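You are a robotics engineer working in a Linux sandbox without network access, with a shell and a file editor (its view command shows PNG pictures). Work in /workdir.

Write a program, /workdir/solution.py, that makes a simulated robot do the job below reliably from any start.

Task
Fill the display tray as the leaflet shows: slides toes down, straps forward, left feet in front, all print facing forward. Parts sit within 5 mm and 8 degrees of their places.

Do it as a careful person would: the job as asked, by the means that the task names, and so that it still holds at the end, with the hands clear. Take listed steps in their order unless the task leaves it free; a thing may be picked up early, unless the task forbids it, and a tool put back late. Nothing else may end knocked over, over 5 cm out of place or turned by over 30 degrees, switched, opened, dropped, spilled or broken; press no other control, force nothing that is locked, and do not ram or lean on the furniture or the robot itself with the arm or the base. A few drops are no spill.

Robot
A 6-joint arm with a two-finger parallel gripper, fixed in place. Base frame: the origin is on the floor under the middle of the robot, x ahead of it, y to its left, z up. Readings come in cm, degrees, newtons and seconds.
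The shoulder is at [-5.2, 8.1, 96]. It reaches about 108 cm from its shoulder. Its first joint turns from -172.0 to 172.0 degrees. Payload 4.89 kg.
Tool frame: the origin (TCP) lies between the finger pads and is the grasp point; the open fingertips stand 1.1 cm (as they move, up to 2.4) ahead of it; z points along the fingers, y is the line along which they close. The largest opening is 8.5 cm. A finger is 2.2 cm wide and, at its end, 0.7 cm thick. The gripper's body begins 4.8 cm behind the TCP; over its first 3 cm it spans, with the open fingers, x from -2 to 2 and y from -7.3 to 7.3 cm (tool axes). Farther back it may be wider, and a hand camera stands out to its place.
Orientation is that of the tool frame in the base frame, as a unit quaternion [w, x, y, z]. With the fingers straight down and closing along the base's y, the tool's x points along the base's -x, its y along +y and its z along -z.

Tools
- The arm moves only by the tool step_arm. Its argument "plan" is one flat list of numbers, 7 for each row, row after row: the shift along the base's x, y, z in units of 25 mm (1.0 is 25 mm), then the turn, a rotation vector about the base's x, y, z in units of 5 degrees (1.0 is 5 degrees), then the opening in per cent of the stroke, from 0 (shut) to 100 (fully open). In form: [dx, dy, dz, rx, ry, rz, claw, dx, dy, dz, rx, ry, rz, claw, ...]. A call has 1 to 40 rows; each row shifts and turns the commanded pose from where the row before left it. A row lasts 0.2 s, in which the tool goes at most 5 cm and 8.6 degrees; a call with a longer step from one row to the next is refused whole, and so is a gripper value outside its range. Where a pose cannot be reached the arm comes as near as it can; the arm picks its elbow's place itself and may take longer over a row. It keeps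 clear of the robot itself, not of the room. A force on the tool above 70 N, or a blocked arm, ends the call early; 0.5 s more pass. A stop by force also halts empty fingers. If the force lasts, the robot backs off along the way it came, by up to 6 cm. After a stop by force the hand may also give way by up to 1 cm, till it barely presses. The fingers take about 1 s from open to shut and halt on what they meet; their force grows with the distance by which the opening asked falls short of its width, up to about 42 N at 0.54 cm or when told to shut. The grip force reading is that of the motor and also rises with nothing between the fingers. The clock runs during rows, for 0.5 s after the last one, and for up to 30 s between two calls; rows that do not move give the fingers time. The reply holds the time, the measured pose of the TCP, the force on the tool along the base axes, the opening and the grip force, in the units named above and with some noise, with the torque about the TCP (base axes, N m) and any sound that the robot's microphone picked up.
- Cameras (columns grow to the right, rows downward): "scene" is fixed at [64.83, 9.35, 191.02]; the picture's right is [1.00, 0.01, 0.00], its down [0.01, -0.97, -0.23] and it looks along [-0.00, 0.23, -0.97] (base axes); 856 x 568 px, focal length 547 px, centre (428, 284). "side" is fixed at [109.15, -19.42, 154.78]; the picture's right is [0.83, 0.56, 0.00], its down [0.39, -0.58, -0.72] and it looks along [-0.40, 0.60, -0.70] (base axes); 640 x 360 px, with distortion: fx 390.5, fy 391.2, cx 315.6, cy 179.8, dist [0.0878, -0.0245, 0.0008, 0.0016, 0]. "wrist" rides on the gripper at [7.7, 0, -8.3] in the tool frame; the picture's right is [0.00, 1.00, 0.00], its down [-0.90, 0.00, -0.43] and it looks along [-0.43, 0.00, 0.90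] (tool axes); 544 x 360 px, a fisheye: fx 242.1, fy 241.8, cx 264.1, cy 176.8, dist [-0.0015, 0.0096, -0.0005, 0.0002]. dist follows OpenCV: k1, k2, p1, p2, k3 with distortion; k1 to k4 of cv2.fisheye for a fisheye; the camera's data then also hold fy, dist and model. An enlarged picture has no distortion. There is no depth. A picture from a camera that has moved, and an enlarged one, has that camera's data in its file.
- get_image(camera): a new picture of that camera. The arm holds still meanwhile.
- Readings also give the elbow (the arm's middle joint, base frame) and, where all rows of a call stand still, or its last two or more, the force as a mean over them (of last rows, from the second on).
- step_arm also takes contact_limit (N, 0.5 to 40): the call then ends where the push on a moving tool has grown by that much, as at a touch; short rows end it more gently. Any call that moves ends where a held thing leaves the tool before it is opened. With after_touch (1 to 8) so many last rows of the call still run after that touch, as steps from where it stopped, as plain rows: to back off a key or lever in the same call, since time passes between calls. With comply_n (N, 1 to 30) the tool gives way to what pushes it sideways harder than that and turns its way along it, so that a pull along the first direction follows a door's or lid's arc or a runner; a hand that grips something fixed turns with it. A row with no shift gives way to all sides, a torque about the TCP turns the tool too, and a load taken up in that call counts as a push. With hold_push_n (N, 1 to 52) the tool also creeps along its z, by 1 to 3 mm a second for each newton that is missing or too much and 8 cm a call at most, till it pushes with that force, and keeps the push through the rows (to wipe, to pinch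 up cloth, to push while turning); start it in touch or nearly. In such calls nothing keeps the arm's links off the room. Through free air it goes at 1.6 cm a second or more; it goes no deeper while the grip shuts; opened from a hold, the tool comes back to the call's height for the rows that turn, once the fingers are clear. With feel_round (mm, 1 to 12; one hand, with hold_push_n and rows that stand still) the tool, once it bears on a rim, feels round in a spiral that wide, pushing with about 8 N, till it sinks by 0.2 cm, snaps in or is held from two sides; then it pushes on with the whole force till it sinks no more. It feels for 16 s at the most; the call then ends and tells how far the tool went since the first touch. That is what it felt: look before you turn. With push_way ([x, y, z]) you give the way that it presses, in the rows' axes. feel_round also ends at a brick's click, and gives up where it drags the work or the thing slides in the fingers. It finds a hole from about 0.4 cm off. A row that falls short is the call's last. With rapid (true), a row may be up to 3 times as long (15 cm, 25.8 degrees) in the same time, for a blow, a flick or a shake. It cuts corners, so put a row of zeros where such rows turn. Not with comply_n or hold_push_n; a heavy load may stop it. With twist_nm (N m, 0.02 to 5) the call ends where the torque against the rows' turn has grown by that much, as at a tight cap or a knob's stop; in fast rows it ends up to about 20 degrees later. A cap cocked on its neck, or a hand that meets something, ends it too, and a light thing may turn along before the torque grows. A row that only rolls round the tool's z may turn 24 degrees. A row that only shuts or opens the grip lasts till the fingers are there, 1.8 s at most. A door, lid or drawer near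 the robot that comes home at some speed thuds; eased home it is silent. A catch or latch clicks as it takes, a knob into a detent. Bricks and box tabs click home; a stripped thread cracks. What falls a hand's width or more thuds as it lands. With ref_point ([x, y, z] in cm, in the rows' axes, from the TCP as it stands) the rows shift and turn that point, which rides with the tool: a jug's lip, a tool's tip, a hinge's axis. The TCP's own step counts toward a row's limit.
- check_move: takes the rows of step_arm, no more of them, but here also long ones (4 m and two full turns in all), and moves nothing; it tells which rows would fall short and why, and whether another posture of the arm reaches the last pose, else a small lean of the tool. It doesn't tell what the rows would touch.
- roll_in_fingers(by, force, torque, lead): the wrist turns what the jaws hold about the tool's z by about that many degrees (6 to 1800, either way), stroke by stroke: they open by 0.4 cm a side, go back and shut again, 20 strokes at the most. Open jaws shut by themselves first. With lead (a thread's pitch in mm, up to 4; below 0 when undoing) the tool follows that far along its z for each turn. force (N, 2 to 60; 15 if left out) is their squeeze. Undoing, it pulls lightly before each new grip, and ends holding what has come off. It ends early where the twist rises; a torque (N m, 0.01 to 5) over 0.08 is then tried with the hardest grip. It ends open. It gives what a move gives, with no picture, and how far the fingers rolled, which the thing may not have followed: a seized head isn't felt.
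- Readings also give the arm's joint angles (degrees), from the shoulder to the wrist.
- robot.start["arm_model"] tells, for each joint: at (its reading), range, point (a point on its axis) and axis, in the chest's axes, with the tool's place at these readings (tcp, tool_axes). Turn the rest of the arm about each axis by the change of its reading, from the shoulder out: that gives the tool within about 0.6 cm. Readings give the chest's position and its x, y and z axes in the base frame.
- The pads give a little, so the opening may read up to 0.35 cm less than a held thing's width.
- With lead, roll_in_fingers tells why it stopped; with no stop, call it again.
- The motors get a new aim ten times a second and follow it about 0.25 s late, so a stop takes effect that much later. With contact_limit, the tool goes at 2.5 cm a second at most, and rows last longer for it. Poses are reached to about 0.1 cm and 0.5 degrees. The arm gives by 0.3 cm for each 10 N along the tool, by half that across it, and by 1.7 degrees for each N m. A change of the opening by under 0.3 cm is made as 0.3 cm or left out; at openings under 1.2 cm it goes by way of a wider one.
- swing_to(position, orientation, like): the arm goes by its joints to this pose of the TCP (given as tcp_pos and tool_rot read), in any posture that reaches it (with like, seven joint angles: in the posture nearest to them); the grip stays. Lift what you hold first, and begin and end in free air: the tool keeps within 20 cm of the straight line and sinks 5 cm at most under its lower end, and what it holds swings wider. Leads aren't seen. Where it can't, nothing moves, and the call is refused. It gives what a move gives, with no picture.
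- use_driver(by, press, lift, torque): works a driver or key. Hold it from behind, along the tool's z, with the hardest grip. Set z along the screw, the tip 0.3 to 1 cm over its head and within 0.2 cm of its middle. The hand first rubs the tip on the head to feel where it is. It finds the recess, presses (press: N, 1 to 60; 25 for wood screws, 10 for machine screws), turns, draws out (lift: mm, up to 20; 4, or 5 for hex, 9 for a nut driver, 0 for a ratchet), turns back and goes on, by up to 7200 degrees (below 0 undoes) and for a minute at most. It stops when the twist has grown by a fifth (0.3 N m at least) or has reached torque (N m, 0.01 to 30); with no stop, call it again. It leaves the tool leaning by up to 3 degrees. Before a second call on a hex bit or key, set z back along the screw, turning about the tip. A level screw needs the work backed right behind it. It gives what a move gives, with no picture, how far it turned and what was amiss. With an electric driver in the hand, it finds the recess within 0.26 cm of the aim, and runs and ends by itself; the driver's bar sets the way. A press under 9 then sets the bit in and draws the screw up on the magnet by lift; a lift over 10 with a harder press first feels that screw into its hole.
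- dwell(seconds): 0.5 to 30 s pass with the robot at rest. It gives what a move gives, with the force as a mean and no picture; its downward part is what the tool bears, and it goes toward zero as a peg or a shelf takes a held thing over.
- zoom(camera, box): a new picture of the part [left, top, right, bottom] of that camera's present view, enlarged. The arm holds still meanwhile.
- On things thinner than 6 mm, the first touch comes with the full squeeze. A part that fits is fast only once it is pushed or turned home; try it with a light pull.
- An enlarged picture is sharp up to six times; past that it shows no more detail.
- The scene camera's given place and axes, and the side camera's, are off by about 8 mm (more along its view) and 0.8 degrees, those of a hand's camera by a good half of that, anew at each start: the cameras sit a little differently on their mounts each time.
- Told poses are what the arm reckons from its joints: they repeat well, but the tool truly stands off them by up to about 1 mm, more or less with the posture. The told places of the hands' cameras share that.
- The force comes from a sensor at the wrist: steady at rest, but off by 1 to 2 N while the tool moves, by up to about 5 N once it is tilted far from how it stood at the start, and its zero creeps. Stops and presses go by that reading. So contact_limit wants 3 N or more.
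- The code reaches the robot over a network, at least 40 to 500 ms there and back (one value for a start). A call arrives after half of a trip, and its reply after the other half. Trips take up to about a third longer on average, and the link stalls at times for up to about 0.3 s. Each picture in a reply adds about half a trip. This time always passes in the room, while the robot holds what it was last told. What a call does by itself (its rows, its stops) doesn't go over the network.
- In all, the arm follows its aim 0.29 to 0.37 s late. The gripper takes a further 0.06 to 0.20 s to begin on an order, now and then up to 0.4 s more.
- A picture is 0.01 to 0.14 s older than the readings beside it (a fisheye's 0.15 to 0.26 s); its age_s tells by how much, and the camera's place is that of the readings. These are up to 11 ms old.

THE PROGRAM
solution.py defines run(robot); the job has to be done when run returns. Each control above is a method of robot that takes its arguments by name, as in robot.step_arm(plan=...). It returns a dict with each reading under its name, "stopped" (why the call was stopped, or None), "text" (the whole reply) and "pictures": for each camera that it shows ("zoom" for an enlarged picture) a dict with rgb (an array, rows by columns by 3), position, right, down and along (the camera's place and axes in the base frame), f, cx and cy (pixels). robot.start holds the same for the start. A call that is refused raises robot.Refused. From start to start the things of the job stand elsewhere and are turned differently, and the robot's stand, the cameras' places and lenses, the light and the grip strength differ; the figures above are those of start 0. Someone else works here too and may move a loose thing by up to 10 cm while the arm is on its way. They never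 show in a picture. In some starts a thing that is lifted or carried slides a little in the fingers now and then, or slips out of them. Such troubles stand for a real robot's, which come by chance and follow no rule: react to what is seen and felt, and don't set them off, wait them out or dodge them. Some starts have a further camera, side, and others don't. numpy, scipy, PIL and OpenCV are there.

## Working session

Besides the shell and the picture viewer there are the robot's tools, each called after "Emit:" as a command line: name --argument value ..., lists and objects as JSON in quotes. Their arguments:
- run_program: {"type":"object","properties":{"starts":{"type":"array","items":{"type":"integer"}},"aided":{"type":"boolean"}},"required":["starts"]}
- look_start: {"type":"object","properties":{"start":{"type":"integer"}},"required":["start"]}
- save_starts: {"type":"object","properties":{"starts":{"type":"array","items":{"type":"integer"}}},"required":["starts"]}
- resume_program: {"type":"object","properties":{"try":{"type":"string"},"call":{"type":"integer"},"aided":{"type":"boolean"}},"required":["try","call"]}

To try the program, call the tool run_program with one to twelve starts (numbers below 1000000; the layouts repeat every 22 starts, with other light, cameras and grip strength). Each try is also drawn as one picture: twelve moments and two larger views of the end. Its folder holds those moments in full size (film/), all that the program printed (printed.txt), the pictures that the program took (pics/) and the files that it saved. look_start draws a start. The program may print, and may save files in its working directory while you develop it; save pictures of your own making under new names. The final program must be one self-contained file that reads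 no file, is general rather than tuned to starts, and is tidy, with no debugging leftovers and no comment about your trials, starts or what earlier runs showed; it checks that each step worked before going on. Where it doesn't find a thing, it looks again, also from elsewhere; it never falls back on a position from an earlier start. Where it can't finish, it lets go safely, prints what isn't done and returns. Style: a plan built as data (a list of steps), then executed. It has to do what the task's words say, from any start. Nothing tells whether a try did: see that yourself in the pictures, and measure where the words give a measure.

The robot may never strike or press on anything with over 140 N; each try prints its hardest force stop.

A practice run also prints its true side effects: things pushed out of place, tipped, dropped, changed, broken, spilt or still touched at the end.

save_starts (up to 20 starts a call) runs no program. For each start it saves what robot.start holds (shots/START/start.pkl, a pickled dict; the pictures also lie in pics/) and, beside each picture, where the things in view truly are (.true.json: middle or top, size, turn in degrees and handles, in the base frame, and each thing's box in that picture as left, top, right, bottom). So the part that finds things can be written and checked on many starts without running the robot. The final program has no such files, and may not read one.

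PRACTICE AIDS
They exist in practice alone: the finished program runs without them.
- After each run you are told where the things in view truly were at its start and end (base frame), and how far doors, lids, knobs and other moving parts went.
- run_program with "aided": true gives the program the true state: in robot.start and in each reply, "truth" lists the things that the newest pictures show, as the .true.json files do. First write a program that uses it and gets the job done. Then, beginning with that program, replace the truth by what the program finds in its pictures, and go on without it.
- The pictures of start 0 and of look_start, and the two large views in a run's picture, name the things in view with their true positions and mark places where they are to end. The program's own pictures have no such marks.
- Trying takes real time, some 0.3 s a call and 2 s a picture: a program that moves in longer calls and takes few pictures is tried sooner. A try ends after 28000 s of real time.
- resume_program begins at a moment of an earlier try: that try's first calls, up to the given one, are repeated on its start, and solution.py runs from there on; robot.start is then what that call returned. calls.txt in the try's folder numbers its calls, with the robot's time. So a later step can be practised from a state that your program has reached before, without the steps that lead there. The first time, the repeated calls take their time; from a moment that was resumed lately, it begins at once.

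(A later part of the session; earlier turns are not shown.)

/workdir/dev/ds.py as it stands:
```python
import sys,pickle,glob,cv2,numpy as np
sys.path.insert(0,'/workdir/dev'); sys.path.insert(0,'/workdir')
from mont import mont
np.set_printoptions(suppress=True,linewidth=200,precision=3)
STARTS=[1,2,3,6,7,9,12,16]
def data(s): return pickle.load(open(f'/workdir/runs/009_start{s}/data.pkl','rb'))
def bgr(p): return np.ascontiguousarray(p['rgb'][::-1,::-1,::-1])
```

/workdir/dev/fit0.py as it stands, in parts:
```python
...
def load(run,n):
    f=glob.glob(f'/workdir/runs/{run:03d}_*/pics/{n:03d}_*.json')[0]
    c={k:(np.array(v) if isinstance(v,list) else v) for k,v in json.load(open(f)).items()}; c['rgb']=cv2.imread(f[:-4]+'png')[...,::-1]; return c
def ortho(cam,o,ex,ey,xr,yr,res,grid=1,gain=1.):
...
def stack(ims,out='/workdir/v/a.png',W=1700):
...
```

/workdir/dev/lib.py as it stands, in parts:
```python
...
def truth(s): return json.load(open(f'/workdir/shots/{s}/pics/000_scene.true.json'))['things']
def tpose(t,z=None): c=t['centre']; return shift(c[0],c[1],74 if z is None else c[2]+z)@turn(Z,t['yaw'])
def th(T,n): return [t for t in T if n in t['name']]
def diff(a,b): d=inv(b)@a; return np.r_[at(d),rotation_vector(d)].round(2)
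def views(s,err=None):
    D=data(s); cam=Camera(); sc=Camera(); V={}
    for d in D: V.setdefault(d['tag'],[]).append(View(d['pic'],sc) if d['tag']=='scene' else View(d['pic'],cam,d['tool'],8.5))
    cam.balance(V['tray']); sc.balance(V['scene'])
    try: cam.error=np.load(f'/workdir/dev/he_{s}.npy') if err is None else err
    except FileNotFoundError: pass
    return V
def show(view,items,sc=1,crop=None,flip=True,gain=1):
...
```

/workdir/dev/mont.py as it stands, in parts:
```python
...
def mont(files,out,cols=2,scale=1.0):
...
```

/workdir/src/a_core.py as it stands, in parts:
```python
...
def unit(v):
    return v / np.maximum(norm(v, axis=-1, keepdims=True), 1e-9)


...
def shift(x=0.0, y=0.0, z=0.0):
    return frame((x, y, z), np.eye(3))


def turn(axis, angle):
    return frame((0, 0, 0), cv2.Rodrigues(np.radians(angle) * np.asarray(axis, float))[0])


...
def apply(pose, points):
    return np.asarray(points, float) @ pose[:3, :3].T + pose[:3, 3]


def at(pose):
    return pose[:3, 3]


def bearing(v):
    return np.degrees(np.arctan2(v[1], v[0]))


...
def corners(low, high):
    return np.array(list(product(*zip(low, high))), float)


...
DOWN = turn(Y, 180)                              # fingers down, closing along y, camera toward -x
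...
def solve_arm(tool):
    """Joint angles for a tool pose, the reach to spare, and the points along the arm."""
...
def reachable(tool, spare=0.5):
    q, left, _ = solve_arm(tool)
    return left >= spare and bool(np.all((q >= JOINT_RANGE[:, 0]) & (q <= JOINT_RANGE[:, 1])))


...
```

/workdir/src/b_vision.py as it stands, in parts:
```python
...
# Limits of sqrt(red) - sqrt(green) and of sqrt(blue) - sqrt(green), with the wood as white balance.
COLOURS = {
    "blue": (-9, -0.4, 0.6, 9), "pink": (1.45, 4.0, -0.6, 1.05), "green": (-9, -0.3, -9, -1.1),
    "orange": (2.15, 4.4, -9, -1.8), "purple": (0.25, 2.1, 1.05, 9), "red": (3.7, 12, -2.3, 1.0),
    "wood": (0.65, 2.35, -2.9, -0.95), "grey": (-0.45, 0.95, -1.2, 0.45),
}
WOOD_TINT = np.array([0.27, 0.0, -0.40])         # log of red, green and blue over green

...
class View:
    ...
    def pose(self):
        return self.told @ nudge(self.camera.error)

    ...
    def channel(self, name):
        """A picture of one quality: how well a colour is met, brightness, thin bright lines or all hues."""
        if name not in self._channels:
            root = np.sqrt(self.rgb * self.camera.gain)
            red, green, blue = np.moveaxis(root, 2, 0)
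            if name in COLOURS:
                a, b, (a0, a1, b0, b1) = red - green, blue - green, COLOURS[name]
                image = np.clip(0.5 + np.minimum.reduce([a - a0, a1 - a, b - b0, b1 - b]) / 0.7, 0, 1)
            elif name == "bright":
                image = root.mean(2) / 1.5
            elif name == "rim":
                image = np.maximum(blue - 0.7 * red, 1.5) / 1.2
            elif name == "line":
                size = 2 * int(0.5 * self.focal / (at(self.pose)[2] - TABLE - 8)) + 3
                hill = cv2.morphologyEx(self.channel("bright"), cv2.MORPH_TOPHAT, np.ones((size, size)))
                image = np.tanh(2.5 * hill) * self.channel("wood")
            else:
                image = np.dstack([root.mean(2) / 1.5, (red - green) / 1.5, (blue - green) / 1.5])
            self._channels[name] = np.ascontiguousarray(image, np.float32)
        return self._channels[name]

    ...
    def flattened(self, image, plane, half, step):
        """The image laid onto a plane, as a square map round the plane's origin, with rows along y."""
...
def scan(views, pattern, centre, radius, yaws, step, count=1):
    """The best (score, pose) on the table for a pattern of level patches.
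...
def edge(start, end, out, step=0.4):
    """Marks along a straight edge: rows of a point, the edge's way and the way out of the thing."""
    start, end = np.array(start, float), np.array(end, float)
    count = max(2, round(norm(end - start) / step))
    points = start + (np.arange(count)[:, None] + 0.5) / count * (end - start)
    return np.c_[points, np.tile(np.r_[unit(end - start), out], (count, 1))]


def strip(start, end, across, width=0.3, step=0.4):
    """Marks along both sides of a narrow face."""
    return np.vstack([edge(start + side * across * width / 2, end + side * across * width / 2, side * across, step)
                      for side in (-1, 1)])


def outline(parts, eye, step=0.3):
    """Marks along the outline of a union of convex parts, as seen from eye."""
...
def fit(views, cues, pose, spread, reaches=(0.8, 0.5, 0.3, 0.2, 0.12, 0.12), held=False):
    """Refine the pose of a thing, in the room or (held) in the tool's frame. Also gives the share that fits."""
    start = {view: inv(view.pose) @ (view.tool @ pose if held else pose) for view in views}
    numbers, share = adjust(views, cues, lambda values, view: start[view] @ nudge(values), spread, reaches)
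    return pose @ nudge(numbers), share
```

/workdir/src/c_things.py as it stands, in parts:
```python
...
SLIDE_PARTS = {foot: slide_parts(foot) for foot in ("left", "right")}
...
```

View /workdir/v/a.png

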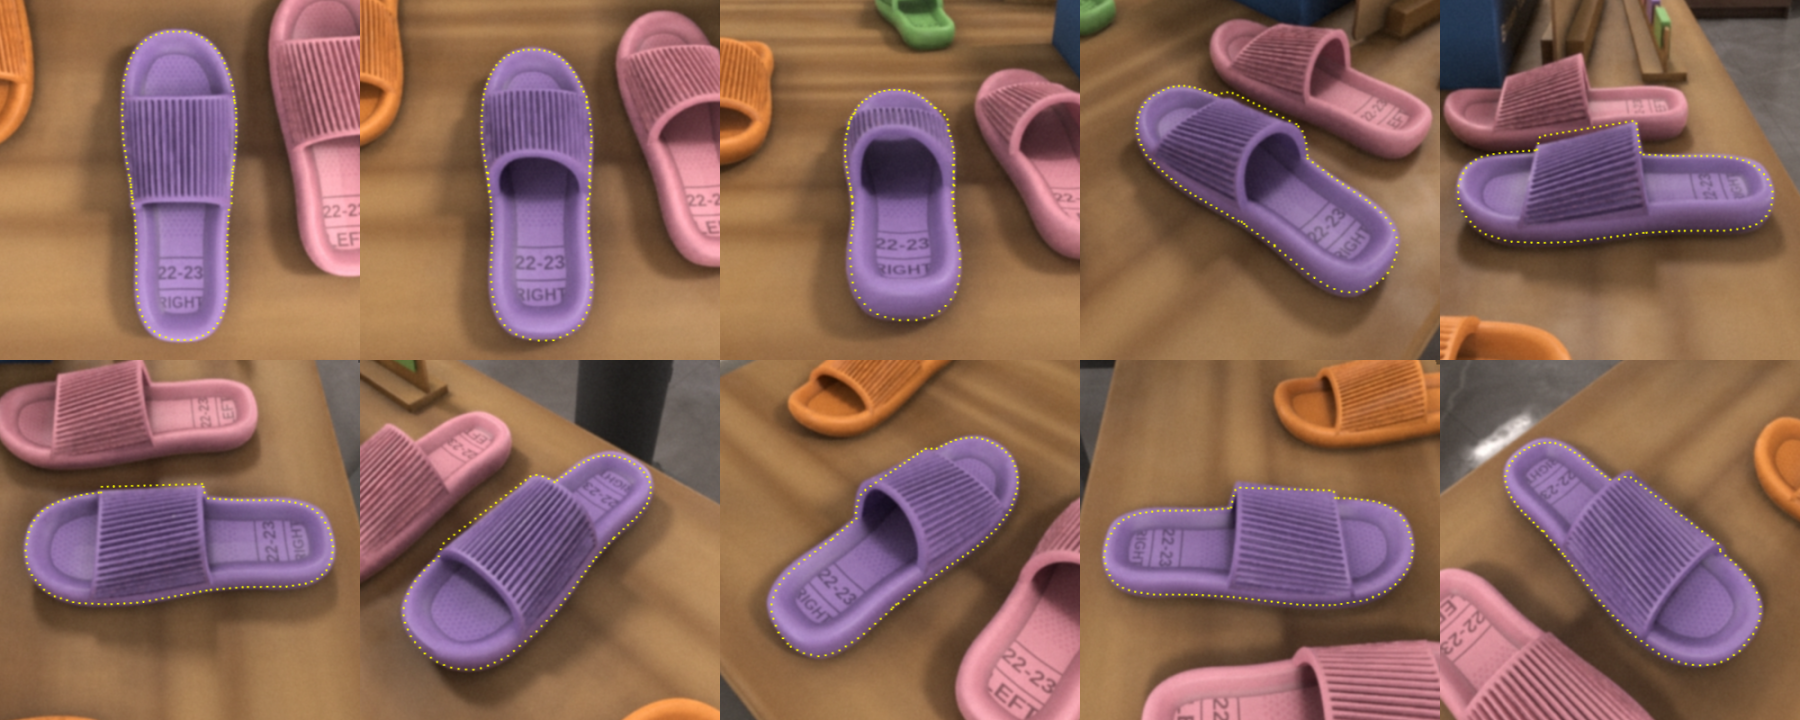

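View /workdir/v/b.png

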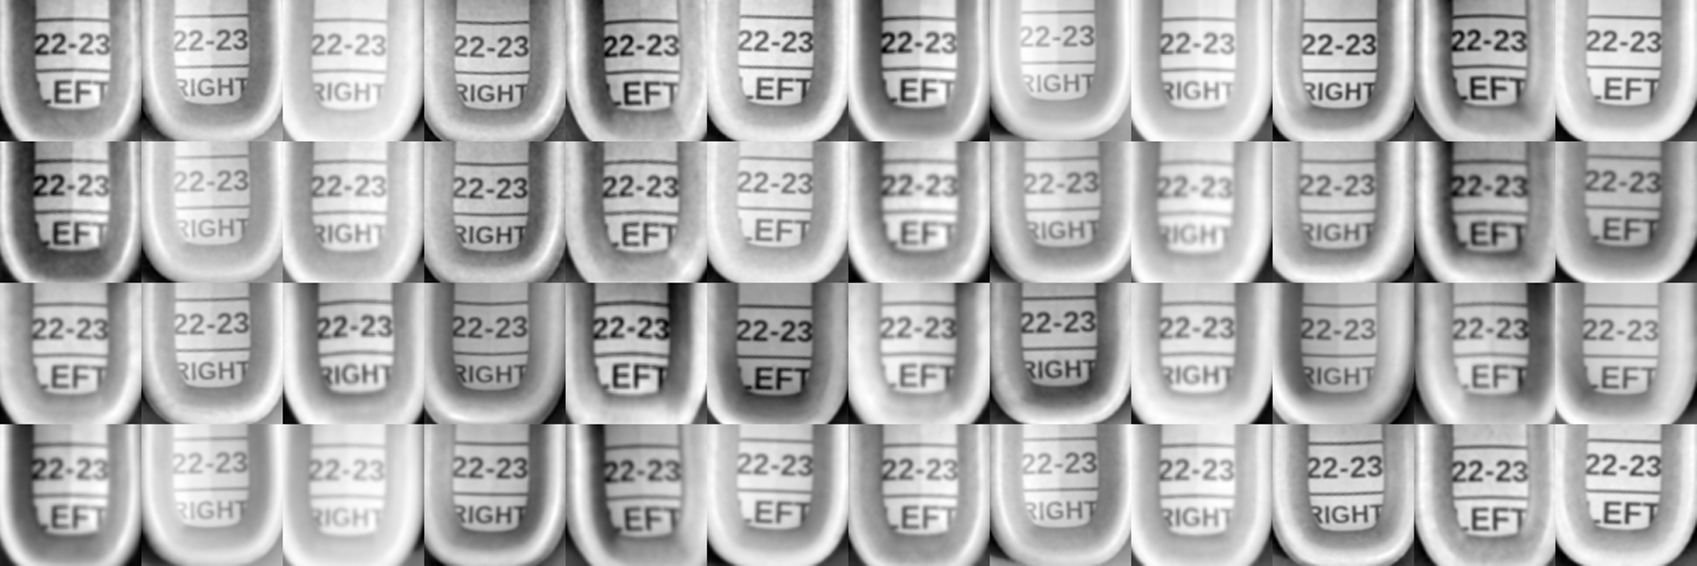

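```bash
cd /workdir; python3 - <<'EOF'
import re
p='src/b_vision.py'; s=open(p).read()
s=s.replace('''            elif name == "line":''','''            elif name == "tint":
                image = np.dstack([red - green, blue - green]) / 1.5
            elif name == "line":''')
open(p,'w').write(s)
EOF
cd dev; cat > t8.py <<'EOF'
from lib import *
TX=pickle.load(open('tx.pkl','rb'))
def word(text,w,h):
    im=np.zeros((120,500),np.uint8); cv2.putText(im,text,(20,100),cv2.FONT_HERSHEY_SIMPLEX,3,255,11); x,y,a,b=cv2.boundingRect(im)
    t=cv2.resize(im[y:y+b,x:x+a].astype(np.float32),(round(w/.04),round(h/.04)),interpolation=cv2.INTER_AREA)
    return -cv2.GaussianBlur(np.pad(t,((1,1),(0,0))),(0,0),.8)[:,7:-7]
def sc(im,t):
    im=im-cv2.GaussianBlur(im,(0,0),4); return cv2.matchTemplate(im[50:82,20:81],t-cv2.GaussianBlur(t,(0,0),4),cv2.TM_CCOEFF_NORMED).max()
for foot in('left','right'):
    best=max((np.mean([sc(im,word(foot.upper(),w,h)) for f,im in TX if f==foot]),w,h) for w in np.arange(2,2.8,.04) for h in np.arange(.44,.7,.04)); print(foot,best)
    t=word(foot.upper(),*best[1:]); a=np.array([sc(im,t) for f,im in TX if f==foot]); b=np.array([sc(im,t) for f,im in TX if f!=foot]); print(a.min(),a.mean(),b.max(),b.mean())
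def cue(col,foot): return lambda eye:[(col,outline(SLIDE_PARTS[foot],eye))]
E={}
for s in STARTS:
    V=views(s); T=truth(s)
    for n in V:
        if ' ' not in n: continue
        col,foot=n.split(); tp=tpose(th(T,n)[0]); v=V[n]
        p,sh=fit(v,cue(col,foot),tp,ON_TABLE); E.setdefault((n,'class'),[]).append(np.r_[diff(p,tp)[[0,1,5]],sh])
        for ch in('tint','hues'):
            q,sh=fit(v,cue(ch,foot),p,ON_TABLE,(.25,.2,.12)); E.setdefault((n,ch),[]).append(np.r_[diff(q,tp)[[0,1,5]],sh])
for k,v in E.items(): print(k,np.mean(v,0).round(2),np.std(v,0).round(2))
EOF
python3 t8.py
```

```text
left (np.float32(0.8746136), np.float64(2.24), np.float64(0.6399999999999999))
0.8452078 0.8746136 0.3119813 0.25509486
right (np.float32(0.8561721), np.float64(2.2800000000000002), np.float64(0.52))
0.764909 0.8561721 0.3454202 0.29589897
('purple left', 'class') [-0.09  0.01  0.45  0.8 ] [0.06 0.03 0.3  0.03]
('purple left', 'tint') [-0.05  0.05  0.7   0.5 ] [0.08 0.03 0.65 0.05]
('purple left', 'hues') [-0.05  0.04  0.86  0.6 ] [0.07 0.04 0.63 0.05]
('orange right', 'class') [ 0.16 -0.16 -1.18  0.62] [0.07 0.06 0.35 0.04]
('orange right', 'tint') [ 0.15 -0.14 -0.73  0.74] [0.06 0.05 0.41 0.1 ]
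('orange right', 'hues') [ 0.11 -0.1  -1.35  0.72] [0.06 0.04 0.32 0.03]
('pink right', 'class') [ 0.11  0.06 -0.05  0.54] [0.04 0.03 0.75 0.05]
('pink right', 'tint') [ 0.13  0.07 -0.19  0.59] [0.05 0.03 0.79 0.1 ]
('pink right', 'hues') [ 0.09  0.05 -0.22  0.63] [0.05 0.03 0.72 0.06]
('green right', 'class') [0.14 0.01 0.19 0.58] [0.08 0.06 0.5  0.07]
('green right', 'tint') [0.15 0.02 0.2  0.55] [0.09 0.08 0.66 0.05]
('green right', 'hues') [0.15 0.   0.2  0.69] [0.09 0.06 0.57 0.09]
('orange left', 'class') [-0.19  0.02  0.09  0.47] [0.1  0.09 0.91 0.07]
('orange left', 'tint') [-0.17  0.03 -0.26  0.67] [0.09 0.06 0.65 0.11]
('orange left', 'hues') [-0.17  0.01  0.02  0.67] [0.08 0.09 0.72 0.06]
('pink left', 'class') [-0.05 -0.04  1.64  0.54] [0.06 0.12 0.56 0.03]
('pink left', 'tint') [-0.04 -0.04  1.72  0.52] [0.06 0.12 0.61 0.03]
('pink left', 'hues') [-0.04 -0.04  1.36  0.67] [0.05 0.11 0.52 0.08]
```

```bash
cd /workdir; python3 - <<'EOF'
p='src/b_vision.py'; s=open(p).read()
s=s.replace('''            elif name == "tint":
                image = np.dstack([red - green, blue - green]) / 1.5
''','')
open(p,'w').write(s)
EOF
cat >> src/c_things.py <<'EOF'


def slide_cues(colour, foot):
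    return lambda eye: [(colour, outline(SLIDE_PARTS[foot], eye))]


def read_foot(view, pose):
    """How well the print on a slide's heel matches each of the two words."""
    def sharpened(image):
        return image - cv2.GaussianBlur(image, (0, 0), 4)

    heel = sharpened(view.flattened(view.channel("bright"), pose @ shift(0, -5.8, 1.4), 50, 0.04)[::-1])
    match = {}
    for foot, size in (("left", (56, 16)), ("right", (57, 13))):
        word = cv2.putText(np.zeros((120, 500), np.uint8), foot.upper(), (20, 100), cv2.FONT_HERSHEY_SIMPLEX, 3, 255, 11)
        x, y, w, h = cv2.boundingRect(word)
        word = cv2.resize(word[y:y + h, x:x + w].astype(np.float32), size, interpolation=cv2.INTER_AREA)
        word = -cv2.GaussianBlur(np.pad(word, ((1, 1), (0, 0))), (0, 0), 0.8)[:, 7:-7]
        match[foot] = cv2.matchTemplate(heel[32:70, 18:83], sharpened(word), cv2.TM_CCOEFF_NORMED).max()
    return match


# Cards, clips and the star stand upright: the origin is the middle of the top edge, x runs along it
# and the print faces -y.
LONG, SHORT, HEADER = 13.4, 5.4, 13.2            # half lengths
DIVIDER_HEIGHT, HEADER_HEIGHT, STAND = 9.5, 16.55, 0.5
COLUMN, RACK_PITCH, DIVIDER_Y = 6.8, 3.5, -0.35


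def divider_cues(half, depth=7.0):
    top = strip(-X * (half - 0.2), X * (half - 0.2), Y)
    body = [corners((-half, -0.15, -DIVIDER_HEIGHT), (half, 0.15, 0))]

    def cues(eye):
        marks = outline(body, eye, 0.15)
        marks = marks[(marks[:, 2] > -depth) & (abs(marks[:, 0]) > half - 0.01)]
        return [("bright", top), ("hues", marks)]
    return cues


def divider_pattern(half, rows=(0,)):
    height, share = STAND + DIVIDER_HEIGHT, 1 / len(rows)
    patches = [(-half, half, -0.1, 0.1, 1), (-half, half, -0.7, -0.4, -0.5), (-half, half, 0.4, 0.7, -0.5),
               (-half - 2, -half - 0.4, -0.1, 0.1, -0.15), (half + 0.4, half + 2, -0.1, 0.1, -0.15)]
    return [("line", height, x0, x1, y + y0, y + y1, weight * share) for y in rows for x0, x1, y0, y1, weight in patches]
EOF
cd dev; cat > t9.py <<'EOF'
from lib import *
ims=[]
def d180(p,tp):
    d=diff(p,tp)
    return (d if abs(d[5])<90 else diff(p@turn(Z,180),tp))
for s in STARTS:
    V=views(s); T=truth(s); tr=tpose(th(T,'tray')[0]); t0=time.time()
    tl=tpose(th(T,'long')[0],4.8); ts=[tpose(t,4.8) for t in th(T,'short')]
    r=scan(V['left']+V['right']+V['tray'],divider_pattern(LONG),at(tr),25,np.arange(0,180,1),.14,2)
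    print(s,'long',[round(a,2) for a,_ in r],d180(r[0][1],tl)[[0,1,5]],round(time.time()-t0,1),end=' ')
    for vs in ([0],[1],[0,1],[0,2],[0,1,2]):
        vv=[V['long'][k] for k in vs]
        (sc,p),=scan(vv,divider_pattern(LONG),at(r[0][1]),2,bearing(r[0][1][:3,0])+np.arange(-3,3.1,.5),.06)
        p,sh=fit(vv,divider_cues(LONG),p@shift(z=10),(1,1,0,0,0,3),(.5,.3,.2,.12,.12)); print(f'{sc:.2f} {sh:.2f}',d180(p,tl)[[0,1,5]].tolist(),end=' ')
    print()
    if s in (1,7): ims+=[show(v,[(divider_cues(LONG),p)]) for v in vv]
    t0=time.time()
    r=scan(V['right'],divider_pattern(SHORT,(-3.5,0,3.5)),apply(tr,[32,0,0]),28,np.arange(0,180,2),.14,2)
    print('   rack',[round(a,2) for a,_ in r],d180(r[0][1],ts[1])[[0,1,5]],round(time.time()-t0,1),end=' ')
    for vs in ([0],[1],[2],[0,2]):
        vv=[V['short'][k] for k in vs]
        (sc,p),=scan(vv,divider_pattern(SHORT,(-3.5,0,3.5)),at(r[0][1]),2,bearing(r[0][1][:3,0])+np.arange(-4,4.1,1),.06)
        p,sh=fit(vv,divider_cues(SHORT),p@shift(z=10),(1,1,0,0,0,3),(.5,.3,.2,.12,.12)); print(f'{sc:.2f} {sh:.2f}',d180(p,ts[1])[[0,1,5]].tolist(),end=' ')
    print()
    if s in (1,7): ims+=[show(v,[(divider_cues(SHORT),p)]) for v in vv]
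mont(ims,'/workdir/v/a.png',5,.68)
EOF
python3 t9.py
```

```text
1 long [0.43, 0.33] [-0.02 -0.03 -1.  ] 1.2 0.62 0.92 [-0.02, -0.01, -0.55] 0.61 0.81 [-0.08, -0.04, -0.66] 0.58 0.87 [-0.05, -0.02, -0.59] 0.57 0.95 [-0.01, 0.01, -0.52] 0.53 0.94 [-0.02, 0.0, -0.55] 
   rack [0.53, 0.39] [-0.15 -0.02 -1.  ] 0.9 0.58 0.93 [-0.08, -0.03, 0.24] 0.37 1.00 [-0.14, -0.06, 0.12] 0.43 0.92 [-0.07, 0.03, 0.12] 0.48 0.92 [-0.08, -0.02, 0.1] 
2 long [0.54, 0.4] [ 0.28 -0.08 -0.  ] 1.2 0.67 0.97 [-0.0, -0.04, 0.46] 0.66 0.90 [0.02, -0.08, 0.55] 0.61 0.94 [0.03, -0.06, 0.49] 0.66 0.98 [-0.0, -0.04, 0.47] 0.60 0.95 [0.02, -0.05, 0.49] 
   rack [0.65, 0.4] [-0.08  0.02  0.  ] 0.8 0.66 0.97 [-0.07, -0.05, 0.61] 0.55 1.00 [-0.1, -0.04, 0.53] 0.54 0.73 [-0.0, 0.04, 0.56] 0.54 0.84 [-0.02, -0.04, 0.38] 
3 long [0.47, 0.35] [ 0.04  0.09 -0.  ] 1.2 0.59 0.97 [0.04, 0.1, 0.39] 0.66 0.95 [0.02, 0.04, 0.38] 0.57 0.94 [0.03, 0.08, 0.38] 0.51 0.95 [0.02, 0.08, 0.36] 0.52 0.94 [0.02, 0.07, 0.36] 
   rack [0.71, 0.46] [ 0.05  0.01 -0.  ] 0.7 0.48 1.00 [0.04, 0.04, 0.66] 0.30 0.95 [-1.35, 0.01, 0.95] 0.44 0.93 [0.04, 0.03, 0.51] 0.45 0.96 [0.04, 0.04, 0.64] 
6 long [0.46, 0.36] [-0.02 -0.08  1.  ] 1.1 0.63 0.97 [-0.04, -0.08, 0.9] 0.61 0.89 [0.04, -0.1, 0.99] 0.59 0.93 [0.02, -0.08, 0.91] 0.64 0.98 [-0.03, -0.09, 0.89] 0.60 0.95 [0.01, -0.09, 0.89] 
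   rack [0.58, 0.4] [ 0.03 -0.05 -0.  ] 0.9 0.72 1.00 [-0.07, -0.05, 0.23] 0.46 1.00 [-0.13, -0.02, 0.29] 0.63 0.92 [-0.09, -0.05, 0.1] 0.66 0.95 [-0.09, -0.05, 0.21] 
7 long [0.58, 0.56] [ 0.01 -0.13 -0.  ] 1.0 0.75 0.97 [-0.08, -0.02, -0.0] 0.50 0.91 [-0.06, -0.0, -0.1] 0.63 0.94 [-0.05, -0.01, -0.02] 0.68 0.98 [-0.07, -0.01, 0.01] 0.62 0.96 [-0.05, -0.01, -0.0] 
   rack [0.65, 0.42] [ 0.02 -0.05  0.  ] 0.8 0.73 0.89 [0.02, -0.02, -0.09] 0.53 1.00 [0.08, -0.07, -0.21] 0.61 0.93 [0.01, -0.1, -0.03] 0.67 0.89 [0.02, -0.07, -0.3] 
9 long [0.52, 0.42] [-0.28  0.09 -0.  ] 1.2 0.66 0.90 [0.05, 0.09, -0.52] 0.66 0.90 [0.03, 0.14, -0.53] 0.65 0.89 [0.03, 0.11, -0.51] 0.51 0.86 [0.48, 0.11, -0.49] 0.55 0.87 [0.03, 0.12, -0.49] 
   rack [0.65, 0.45] [-0.06  0.11  1.  ] 0.8 0.61 1.00 [0.02, -0.07, -0.14] 0.41 1.00 [0.1, -0.05, -0.07] 0.62 0.89 [0.04, -0.02, -0.25] 0.61 0.92 [0.04, -0.05, -0.21] 
12 long [0.54, 0.41] [-0.06 -0.02 -0.  ] 1.1 0.61 0.95 [-0.08, -0.06, -0.24] 0.68 0.93 [-0.01, -0.02, -0.29] 0.64 0.92 [0.01, -0.05, -0.21] 0.64 0.96 [-0.02, -0.04, -0.17] 0.65 0.95 [-0.0, -0.03, -0.19] 
   rack [0.68, 0.49] [-0.03 -0.03 -1.  ] 0.8 0.74 1.00 [0.03, 0.01, -0.23] 0.43 1.00 [0.0, -0.01, -0.38] 0.59 0.93 [0.06, -0.01, -0.46] 0.66 0.96 [0.06, -0.0, -0.27] 
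16 long [0.47, 0.34] [ 0.3  0.1 -0. ] 1.1 0.64 0.99 [0.02, 0.12, 0.24] 0.55 0.93 [0.04, 0.2, 0.29] 0.59 0.93 [0.01, 0.15, 0.23] 0.61 0.94 [-0.02, 0.12, 0.26] 0.58 0.87 [-0.0, 0.13, 0.25] 
   rack [0.64, 0.41] [ 0.17 -0.11  1.  ] 0.8 0.63 1.00 [0.1, -0.16, 0.32] 0.49 0.94 [0.16, -0.19, 0.41] 0.52 0.94 [0.06, -0.22, 0.4] 0.57 0.96 [0.06, -0.19, 0.27] 
```

```bash
cd /workdir; cat >> src/c_things.py <<'EOF'


HEADER_PATTERN = [("red", 14.2, -6, 6, -0.3, 0.3, 1.2), ("blue", 5.5, -12.5, 12.5, -0.3, 0.3, 0.2),
                  ("blue", 7.2, -12.5, 12.5, -0.3, 0.3, 0.3)]
HEADER_PATTERN += [("grey", z, -12.5, 12.5, -0.2, 0.2, 0.2) for z in (9.9, 12.3, 16.3)]
HEADER_PATTERN += [(name, z, x - 0.5, x + 0.5, -0.3, 0.3, weight) for side in (-1, 1) for name, z, x, weight in
                   (("blue", 7.2, side * 12.4, 0.1), ("blue", 7.2, side * 14, -0.1), ("red", 14.2, side * 8.3, -0.3))]


def header_cues(eye):
    face = [(x * side, y, z) for side in (-1, 1) for y in (-0.15, 0.15)
            for x, z in ((HEADER - 1.2, 0), (HEADER, -1.2), (HEADER, -HEADER_HEIGHT))]
    marks = outline([np.array(face)], eye)
    return [("hues", marks[marks[:, 2] > -11])]
EOF
cd dev; cat > t10.py <<'EOF'
from lib import *
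import fit0
ims=[]
def rect(v,pose,xr,zr,res,g=1):
    P=v.pose; cam=dict(position=at(P),right=P[:3,0],down=P[:3,1],along=P[:3,2],f=v.focal,cx=v.centre[0]+.5,cy=v.centre[1]+.5,rgb=v.rgb.astype(np.uint8))
    return fit0.ortho(cam,at(pose),pose[:3,0],pose[:3,2],xr,zr,res,g,1.2)
for s in STARTS:
    V=views(s); T=truth(s); tr=tpose(th(T,'tray')[0]); t0=time.time()
    r=scan(V['tray'][:1]+V['left']+V['right']+V['header'],HEADER_PATTERN,apply(tr,[0,13,0]),18,np.arange(-135,45,2),.25,2)
    p0=r[0][1]@shift(z=17.05); p,sh=fit(V['header'],header_cues,p0,(1,1,.1,2,0,4),(1,.7,.5,.3,.2,.12,.12))
    print(s,[round(a,2) for a,_ in r],diff(p,p0),round(sh,2),diff(p,tr),round(time.time()-t0,1))
    if s==2:
        ims.append(rect(V['header'][0],p@shift(y=-.15),(-15,15),(-14,1),.035))
        l,_=fit(V['long'],divider_cues(LONG),tpose(th(T,'long')[0],4.8),(1,1,0,0,0,3)); ims.append(rect(V['long'][1],l@shift(y=-.15),(-15,15),(-10,1),.035))
        c=tpose(th(T,'orange size')[0],1.5); ims.append(rect(V['rail'][0],c@shift(y=-.15),(-3,9),(-4,5),.017))
    if s in(6,12): ims+=[show(v,[(header_cues,p)])[50:330] for v in V['header']]
fit0.stack(ims,W=1850)
EOF
python3 t10.py
```

```text
1 [1.24, 1.02] [-0.3   0.16 -0.06  0.69 -0.    0.58] 0.91 [  0.24  13.09  16.99   0.69  -0.1  -16.42] 0.9
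2 [1.34, 1.12] [ 0.28  0.23 -0.1   0.97  0.   -0.48] 0.94 [ -0.84  12.37  16.95   0.97  -0.08 -10.48] 0.9
3 [1.21, 0.96] [ 0.44  0.21  0.01  1.24 -0.   -0.37] 0.93 [-3.7  11.19 17.06  1.24  0.04  3.63] 0.8
6 [1.24, 1.02] [ 0.39 -0.    0.06  2.    0.    0.38] 0.91 [-3.2  12.97 17.11  2.    0.24 14.38] 0.8
7 [1.39, 1.06] [ 0.13  0.05 -0.01  1.64  0.   -0.88] 0.86 [-5.24 11.65 17.04  1.64  0.1   6.12] 0.8
9 [1.38, 1.09] [ 0.03 -0.13 -0.01  2.47 -0.   -0.53] 0.86 [-2.33 11.82 17.04  2.46 -0.11 -5.53] 0.7
12 [1.16, 0.97] [-0.01 -0.12  0.2   2.93  0.   -0.97] 0.88 [-10.43   9.92  17.25   2.93  -0.08  -3.97] 0.8
16 [1.27, 1.02] [0.26 0.29 0.03 0.59 0.   0.85] 0.9 [-6.72 13.4  17.08  0.59 -0.02 -2.15] 0.8
```

View /workdir/v/a.png

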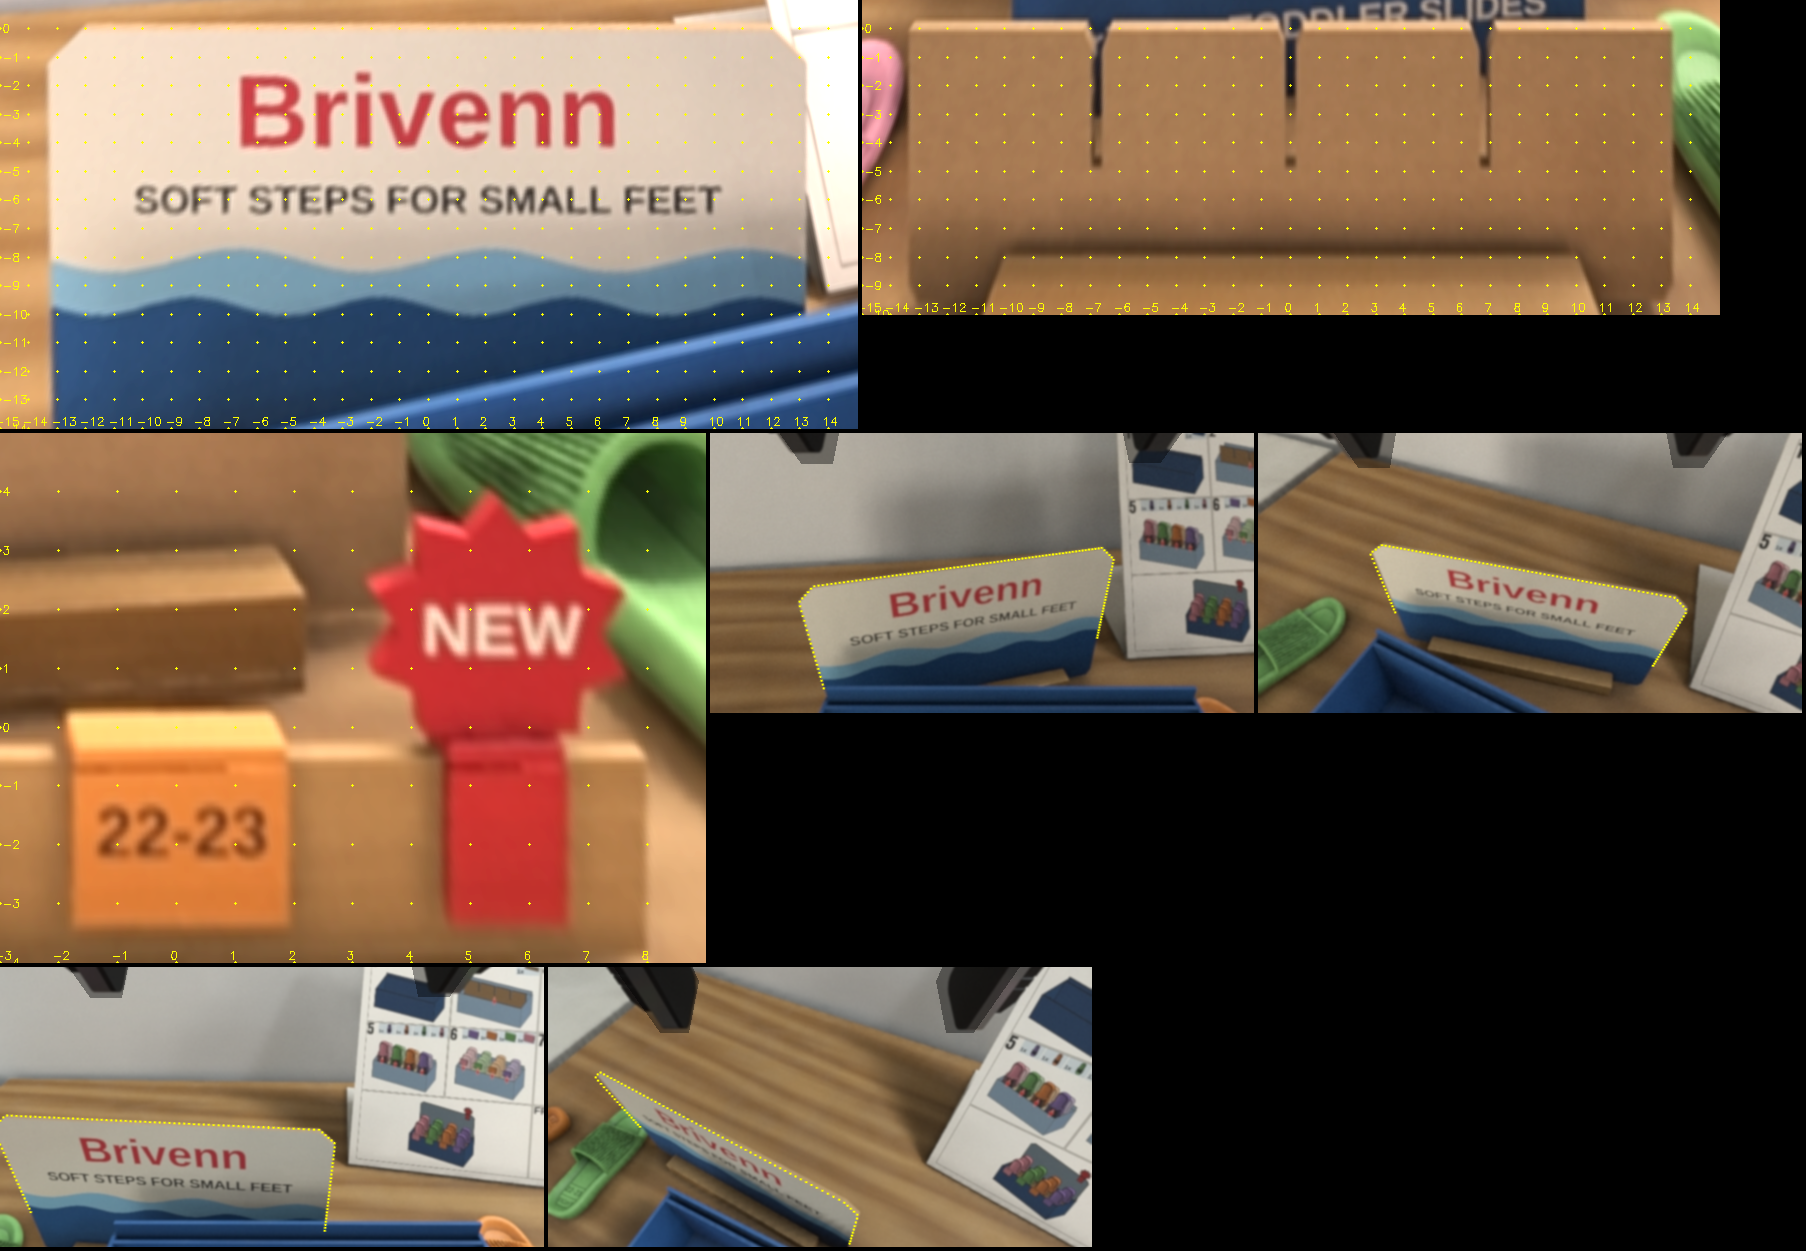

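```bash
cd /workdir; python3 - <<'EOF'
p='src/c_things.py'; s=open(p).read()
s=s.replace("13.4, 5.4, 13.2 ","13.4, 5.4, 13.3 ")
a=s.index('def divider_cues'); b=s.index('def divider_pattern')
s=s[:a]+'''def card_ends(half, eye, top, bottom):
    """Marks along the upright edges of a card, between two heights."""
    marks = outline([corners((-half, -0.15, bottom), (half, 0.15, top))], eye, 0.15)
    return marks[(marks[:, 2] > bottom + 0.01) & (abs(marks[:, 0]) > half - 0.01)]


def divider_cues(half, depth=7.0):
    top = strip(-X * (half - 0.2), X * (half - 0.2), Y)

    def cues(eye):
        marks = [card_ends(half, eye, 0, -depth)]
        if half == LONG and abs(eye[1]) > 6:
            marks += [strip(np.array([x, 0, -1.0]), np.array([x, 0, -3.5]), X, 0.34, 0.3) for x in (-COLUMN, 0, COLUMN)]
        return [("bright", top), ("hues", np.vstack(marks))]
    return cues


'''+s[b:]
a=s.index('def header_cues')
s=s[:a]+'''def wave(height, swing, crest, period):
    x = np.arange(-12.8, 13, 0.4)
    points = np.c_[x, np.full_like(x, -0.15), height + swing * np.cos(2 * np.pi * (x - crest) / period)]
    way = unit(np.gradient(points, axis=0))
    return np.c_[points, way, np.cross(way, Y)]


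HEADER_TOP = strip(-X * 11.8, X * 11.8, Y)
HEADER_WAVES = np.vstack([wave(-8.15, 0.4, 2.2, 8.87), wave(-9.7, 0.3, 5.0, 6.65)])
HEADER_LOGO = np.vstack([edge((-6.6, -0.15, -1.9), (-6.6, -0.15, -4), -X, 0.15),
                         edge((6.65, -0.15, -2.9), (6.65, -0.15, -4), X, 0.15)])


def header_cues(eye):
    sides = card_ends(HEADER, eye, -1.3, -10.5)
    cues = [("hues", np.vstack([HEADER_TOP, sides[sides[:, 2] < -1.4]]))]
    return cues + ([("hues", HEADER_WAVES), ("red", HEADER_LOGO)] if eye[1] < -4 else [])


# The origin of a clip, and of the star, is the top of the block that joins its legs.
CLIP_HALF, CLIP_BLOCK, CLIP_ON_RAIL, STAR_MIDDLE, STAR_RADIUS = 1.8, 0.4, 4.6, 1.85, 2.25


def clip_body(half):
    return np.array([(x, y, z) for x in (-half, half) for y, z in ((-0.35, 0), (0.35, 0), (0.35, -2.2), (-0.35, -3))])


STAR_PARTS = [clip_body(1.0)] + [
    np.array([(r * np.sin(np.radians(a)), y, STAR_MIDDLE + r * np.cos(np.radians(a))) for y in (-0.15, 0.15)
              for r, a in ((0, 0), (1.75, k - 18), (STAR_RADIUS, k), (1.75, k + 18))]) for k in range(0, 360, 36)]


def clip_cues(colour):
    parts = STAR_PARTS if colour == "red" else [clip_body(CLIP_HALF)]
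    return lambda eye: [(colour, outline(parts, eye, 0.12))]


def clip_pattern(colour, top):
    half = 1.0 if colour == "red" else CLIP_HALF
    pattern = [(top - 0.3, 0.2 - half, half - 0.2, -0.2, 0.2, 0.5), (top - 2.4, 0.2 - half, half - 0.2, -0.4, -0.2, 0.5),
               (top - 4, -half, half, -0.9, -0.4, -0.3)]
    pattern += [(top - 1.5, x - 0.5, x + 0.5, -0.3, 0.1, -0.25) for x in (-half - 0.9, half + 0.9)]
    if colour == "red":
        pattern += [(top + 3.0, -1, 1, -0.1, 0.1, 0.3), (top + 0.8, -1.5, 1.5, -0.1, 0.1, 0.3)]
    pattern += [(top + (4.6 if colour == "red" else 0), -half, half, 0.9, 1.8, -0.3)]
    return [(colour, *patch) for patch in pattern]
'''
open(p,'w').write(s)
p='src/b_vision.py'; s=open(p).read()
a=s.index('COLOURS = {'); b=s.index('WOOD_TINT =')
s=s[:a]+'''COLOURS = {
    "blue": [(-9, -0.4, 0.6, 9)], "pink": [(1.3, 4.0, -0.6, 1.05)], "green": [(-9, -0.2, -9, -1.1)],
    "orange": [(2.15, 4.4, -9, -1.8), (0.6, 4.4, -9, -2.85)], "purple": [(0.25, 2.1, 1.05, 9)],
    "red": [(3.7, 12, -2.3, 1.0)], "wood": [(0.65, 2.35, -2.9, -0.95)], "grey": [(-0.45, 0.95, -1.2, 0.45)],
}
'''+s[b:]
s=s.replace('''                a, b, (a0, a1, b0, b1) = red - green, blue - green, COLOURS[name]
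                image = np.clip(0.5 + np.minimum.reduce([a - a0, a1 - a, b - b0, b1 - b]) / 0.7, 0, 1)
''','''                a, b = red - green, blue - green
                inside = [np.min([a - a0, a1 - a, b - b0, b1 - b], axis=0) for a0, a1, b0, b1 in COLOURS[name]]
                image = np.clip(0.5 + np.max(inside, axis=0) / 0.7, 0, 1)
''')
open(p,'w').write(s)
EOF
cd dev; cat > t11.py <<'EOF'
from lib import *
ims=[]
for s in STARTS:
    V=views(s); T=truth(s); tr=tpose(th(T,'tray')[0]); t0=time.time()
    r=scan(V['header'],HEADER_PATTERN,apply(tr,[0,13,0]),18,np.arange(-135,45,2),.25,2)
    p0=r[0][1]@shift(z=17.05); p,sh=fit(V['header'],header_cues,p0,(1,1,.2,2,0,4),(1,.7,.5,.3,.2,.12,.12))
    print(s,'hdr',[round(a,2) for a,_ in r],diff(p,p0),round(sh,2),end=' | ')
    pk=tpose(th(T,'pink size')[0],1.5)
    for col,dx in(('green',-11),('purple',-5.5),('pink',0),('orange',5.5),('red',11)):
        tp=pk@shift(dx); r=scan(V['tray']+V['left']+V['right']+V['long'][1:2],clip_pattern(col,4.6),at(tr),35,np.arange(-135,45,10),.2,2)
        (sc,p),=scan(V['rail'],clip_pattern(col,4.6),at(r[0][1]),3,np.arange(-75,-15,3),.1)
        p,sh=fit(V['rail'],clip_cues(col),p@shift(z=4.6),(1,1,.05,0,0,6),(.4,.3,.2,.12,.12)); d=diff(p,tp)
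        print(f'{col[:3]} {r[0][0]:.2f}/{r[1][0]:.2f} {sc:.2f} {sh:.2f} {d[0]:.2f},{d[1]:.2f},{d[2]:.2f},{d[5]:.1f}',end=' | ')
    print()
def spare(pose,grips): return max((min(solve_arm(g)[1],9) for g in (pose@shift(x,0,z)@turn(Y,a)@DOWN@turn(Z,k)@shift(z=-1.2) for x,z,a in grips for k in(0,180)) if reachable(g,-50)),default=-99)
for s in range(20):
    T=truth(s); tr=tpose(th(T,'tray')[0]); H=tr@shift(0,5.6,11.5+16.55); St=tr@shift(10.1,5.6,23+1.4)
    print(s,[round(spare(H,g),1) for g in([(0,-1.3,0)],[(x,-1.3,a) for x in(-4,0,4) for a in(-30,30)],[(x,-1.3,a) for x in(-8,-4,0,4,8) for a in(-45,45)],[(12,-2.5,75),(-12,-2.5,-75)])],
      [round(spare(St,[(0,2.3,-a),(0,2.3,a)]),1) for a in(0,30,45,60,75)],end=' ;' if s%2==0 else '\n')
EOF
python3 t11.py
```

```text
1 hdr [1.37, 1.11] [-0.34  0.2  -0.12  1.42 -0.    0.57] 0.89 | gre 0.74/0.52 0.93 0.82 0.01,0.04,-0.05,0.5 | pur 0.65/0.46 0.88 0.77 0.08,0.05,-0.01,-0.6 | pin 0.69/0.66 0.94 0.95 0.01,0.04,-0.04,0.1 | ora 0.60/0.53 0.89 0.73 0.01,-0.02,-0.06,-0.2 | red 1.09/0.31 1.52 0.54 -0.09,-0.18,-0.02,3.5 | 
2 hdr [1.43, 1.18] [-0.27  0.29 -0.18  1.39  0.   -0.55] 0.9 | gre 0.75/0.47 0.91 0.76 0.08,-0.03,-0.08,1.1 | pur 0.65/0.42 0.88 0.65 0.09,0.03,-0.06,-0.2 | pin 0.66/0.45 0.95 0.95 0.04,0.03,-0.08,0.2 | ora 0.55/0.47 0.86 0.61 0.06,0.00,0.02,0.3 | red 1.16/0.27 1.56 0.64 -0.07,-0.16,-0.02,1.8 | 
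3 hdr [1.26, 0.96] [ 0.14  0.25 -0.06  1.59 -0.   -0.42] 0.94 | gre 0.75/0.48 0.91 0.78 0.10,0.06,0.00,-0.5 | pur 0.61/0.47 0.82 0.58 -0.14,0.04,0.01,-0.1 | pin 0.71/0.41 0.94 0.95 0.07,0.02,0.02,-0.1 | ora 0.67/0.52 0.91 0.65 0.07,-0.05,-0.02,-0.4 | red 1.20/0.31 1.55 0.78 0.06,-0.01,-0.06,0.7 | 
6 hdr [1.36, 1.1] [ 0.19  0.4  -0.08  0.71  0.    0.35] 0.8 | gre 0.66/0.47 0.90 0.73 0.04,-0.09,-0.06,1.4 | pur 0.53/0.48 0.88 0.74 0.08,-0.01,-0.01,0.3 | pin 0.65/0.49 0.95 0.94 0.01,0.04,-0.01,0.8 | ora 0.71/0.54 0.94 0.79 0.04,0.08,-0.00,-0.8 | red 1.18/0.36 1.59 0.67 -0.04,-0.00,-0.02,3.5 | 
7 hdr [1.49, 1.09] [-0.09  0.39 -0.05  0.99  0.   -0.84] 0.88 | gre 0.78/0.52 0.90 0.78 -0.04,0.10,-0.02,-1.6 | pur 0.63/0.47 0.88 0.74 0.02,0.06,0.00,-0.1 | pin 0.68/0.46 0.94 0.95 -0.00,0.05,0.00,-0.4 | ora 0.70/0.50 0.87 0.74 -0.02,0.04,0.04,-0.1 | red 1.19/0.29 1.58 0.75 -0.06,-0.13,-0.02,0.2 | 
9 hdr [1.49, 1.15] [-0.23  0.21 -0.08  1.26 -0.   -0.5 ] 0.88 | gre 0.77/0.56 0.90 0.77 0.02,0.15,-0.04,-0.8 | pur 0.61/0.44 0.88 0.76 0.10,0.12,-0.02,-0.4 | pin 0.68/0.59 0.72 0.62 34.66,36.78,-0.00,26.9 | ora 0.61/0.46 0.86 0.69 0.09,0.11,0.03,-0.6 | red 1.17/0.30 1.53 0.74 0.10,-0.00,-0.07,-1.8 | 
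12 hdr [1.09, 0.92] [-0.33  0.27 -0.08  1.5   0.   -0.85] 0.8 | gre 0.75/0.49 0.91 0.81 -0.04,-0.04,0.00,-0.4 | pur 0.63/0.46 0.89 0.76 0.03,-0.04,0.03,0.2 | pin 0.70/0.62 0.95 0.95 -0.05,-0.03,0.03,0.3 | ora 0.64/0.50 0.90 0.71 -0.02,-0.01,0.04,-1.4 | red 1.12/0.28 1.59 0.69 -0.07,-0.09,-0.01,1.7 | 
16 hdr [1.37, 1.09] [-0.06  0.32 -0.01  1.31  0.    0.78] 0.91 | gre 0.73/0.47 0.89 0.80 0.04,0.15,-0.01,-0.2 | pur 0.61/0.43 0.89 0.70 0.10,0.17,0.02,0.2 | pin 0.67/0.49 0.95 0.95 0.03,0.18,0.05,0.6 | ora 0.62/0.59 0.93 0.76 0.07,0.14,-0.03,0.3 | red 1.23/0.30 1.59 0.67 -0.00,0.13,-0.02,2.0 | 
0 [np.float64(6.8), np.float64(8.4), 9, np.float64(-5.0)] [np.float64(5.6), np.float64(8.5), 9, 9, np.float64(-4.3)] ;1 [np.float64(6.7), np.float64(8.0), 9, np.float64(1.5)] [np.float64(5.9), np.float64(8.4), 9, 9, np.float64(-3.2)]
2 [np.float64(3.9), np.float64(5.7), np.float64(6.9), np.float64(0.7)] [np.float64(4.8), np.float64(4.8), np.float64(4.7), np.float64(4.5), np.float64(1.1)] ;3 [np.float64(3.5), np.float64(5.2), np.float64(6.3), np.float64(-0.2)] [np.float64(4.3), np.float64(4.4), np.float64(4.4), np.float64(4.3), np.float64(0.3)]
4 [np.float64(3.5), np.float64(6.4), np.float64(7.6), np.float64(3.4)] [np.float64(5.1), np.float64(6.2), np.float64(6.4), np.float64(6.0), np.float64(3.8)] ;5 [9, 9, 9, np.float64(7.8)] [9, 9, 9, 9, np.float64(8.3)]
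6 [np.float64(-5.6), np.float64(-2.1), np.float64(-1.0), np.float64(-3.5)] [np.float64(-3.7), np.float64(-2.0), np.float64(-1.4), np.float64(-1.4), np.float64(-3.2)] ;7 [np.float64(-4.9), np.float64(-3.8), np.float64(-2.9), np.float64(-10.0)] [np.float64(-4.6), np.float64(-4.0), np.float64(-3.7), np.float64(-3.5), np.float64(-9.5)]
8 [np.float64(8.4), 9, 9, 9] [9, 9, 9, 9, np.float64(1.0)] ;9 [np.float64(5.4), np.float64(6.9), np.float64(8.2), np.float64(-5.8)] [np.float64(4.4), np.float64(7.1), np.float64(8.4), 9, np.float64(-5.1)]
10 [np.float64(1.5), np.float64(4.1), np.float64(5.2), np.float64(0.9)] [np.float64(2.9), np.float64(3.8), np.float64(4.0), np.float64(3.5), np.float64(1.3)] ;11 [np.float64(7.6), np.float64(8.9), 9, np.float64(2.2)] [np.float64(8.0), np.float64(8.7), np.float64(9.0), 9, np.float64(2.7)]
12 [np.float64(5.8), np.float64(8.5), 9, np.float64(5.0)] [np.float64(7.3), np.float64(8.1), np.float64(8.2), np.float64(7.7), np.float64(5.4)] ;13 [np.float64(4.9), np.float64(6.2), np.float64(7.2), np.float64(-0.4)] [np.float64(5.4), np.float64(5.9), np.float64(6.2), np.float64(6.4), np.float64(0.1)]
14 [np.float64(-1.6), np.float64(-0.3), np.float64(0.6), np.float64(-6.5)] [np.float64(-1.1), np.float64(-0.6), np.float64(-0.3), np.float64(-0.2), np.float64(-6.1)] ;15 [np.float64(-4.0), np.float64(-3.3), np.float64(-2.2), np.float64(-10.1)] [np.float64(-4.5), np.float64(-2.8), np.float64(-1.9), np.float64(-1.2), np.float64(-12.0)]
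16 [np.float64(8.9), 9, 9, np.float64(2.4)] [9, 9, 9, 9, np.float64(2.9)] ;17 [np.float64(7.7), 9, 9, np.float64(5.5)] [np.float64(8.9), 9, 9, np.float64(8.3), np.float64(5.9)]
18 [np.float64(8.2), 9, 9, np.float64(2.2)] [np.float64(8.5), 9, 9, 9, np.float64(2.7)] ;19 [np.float64(5.4), np.float64(7.1), np.float64(8.2), np.float64(1.4)] [np.float64(6.1), np.float64(6.3), np.float64(6.4), np.float64(6.3), np.float64(1.8)]
```

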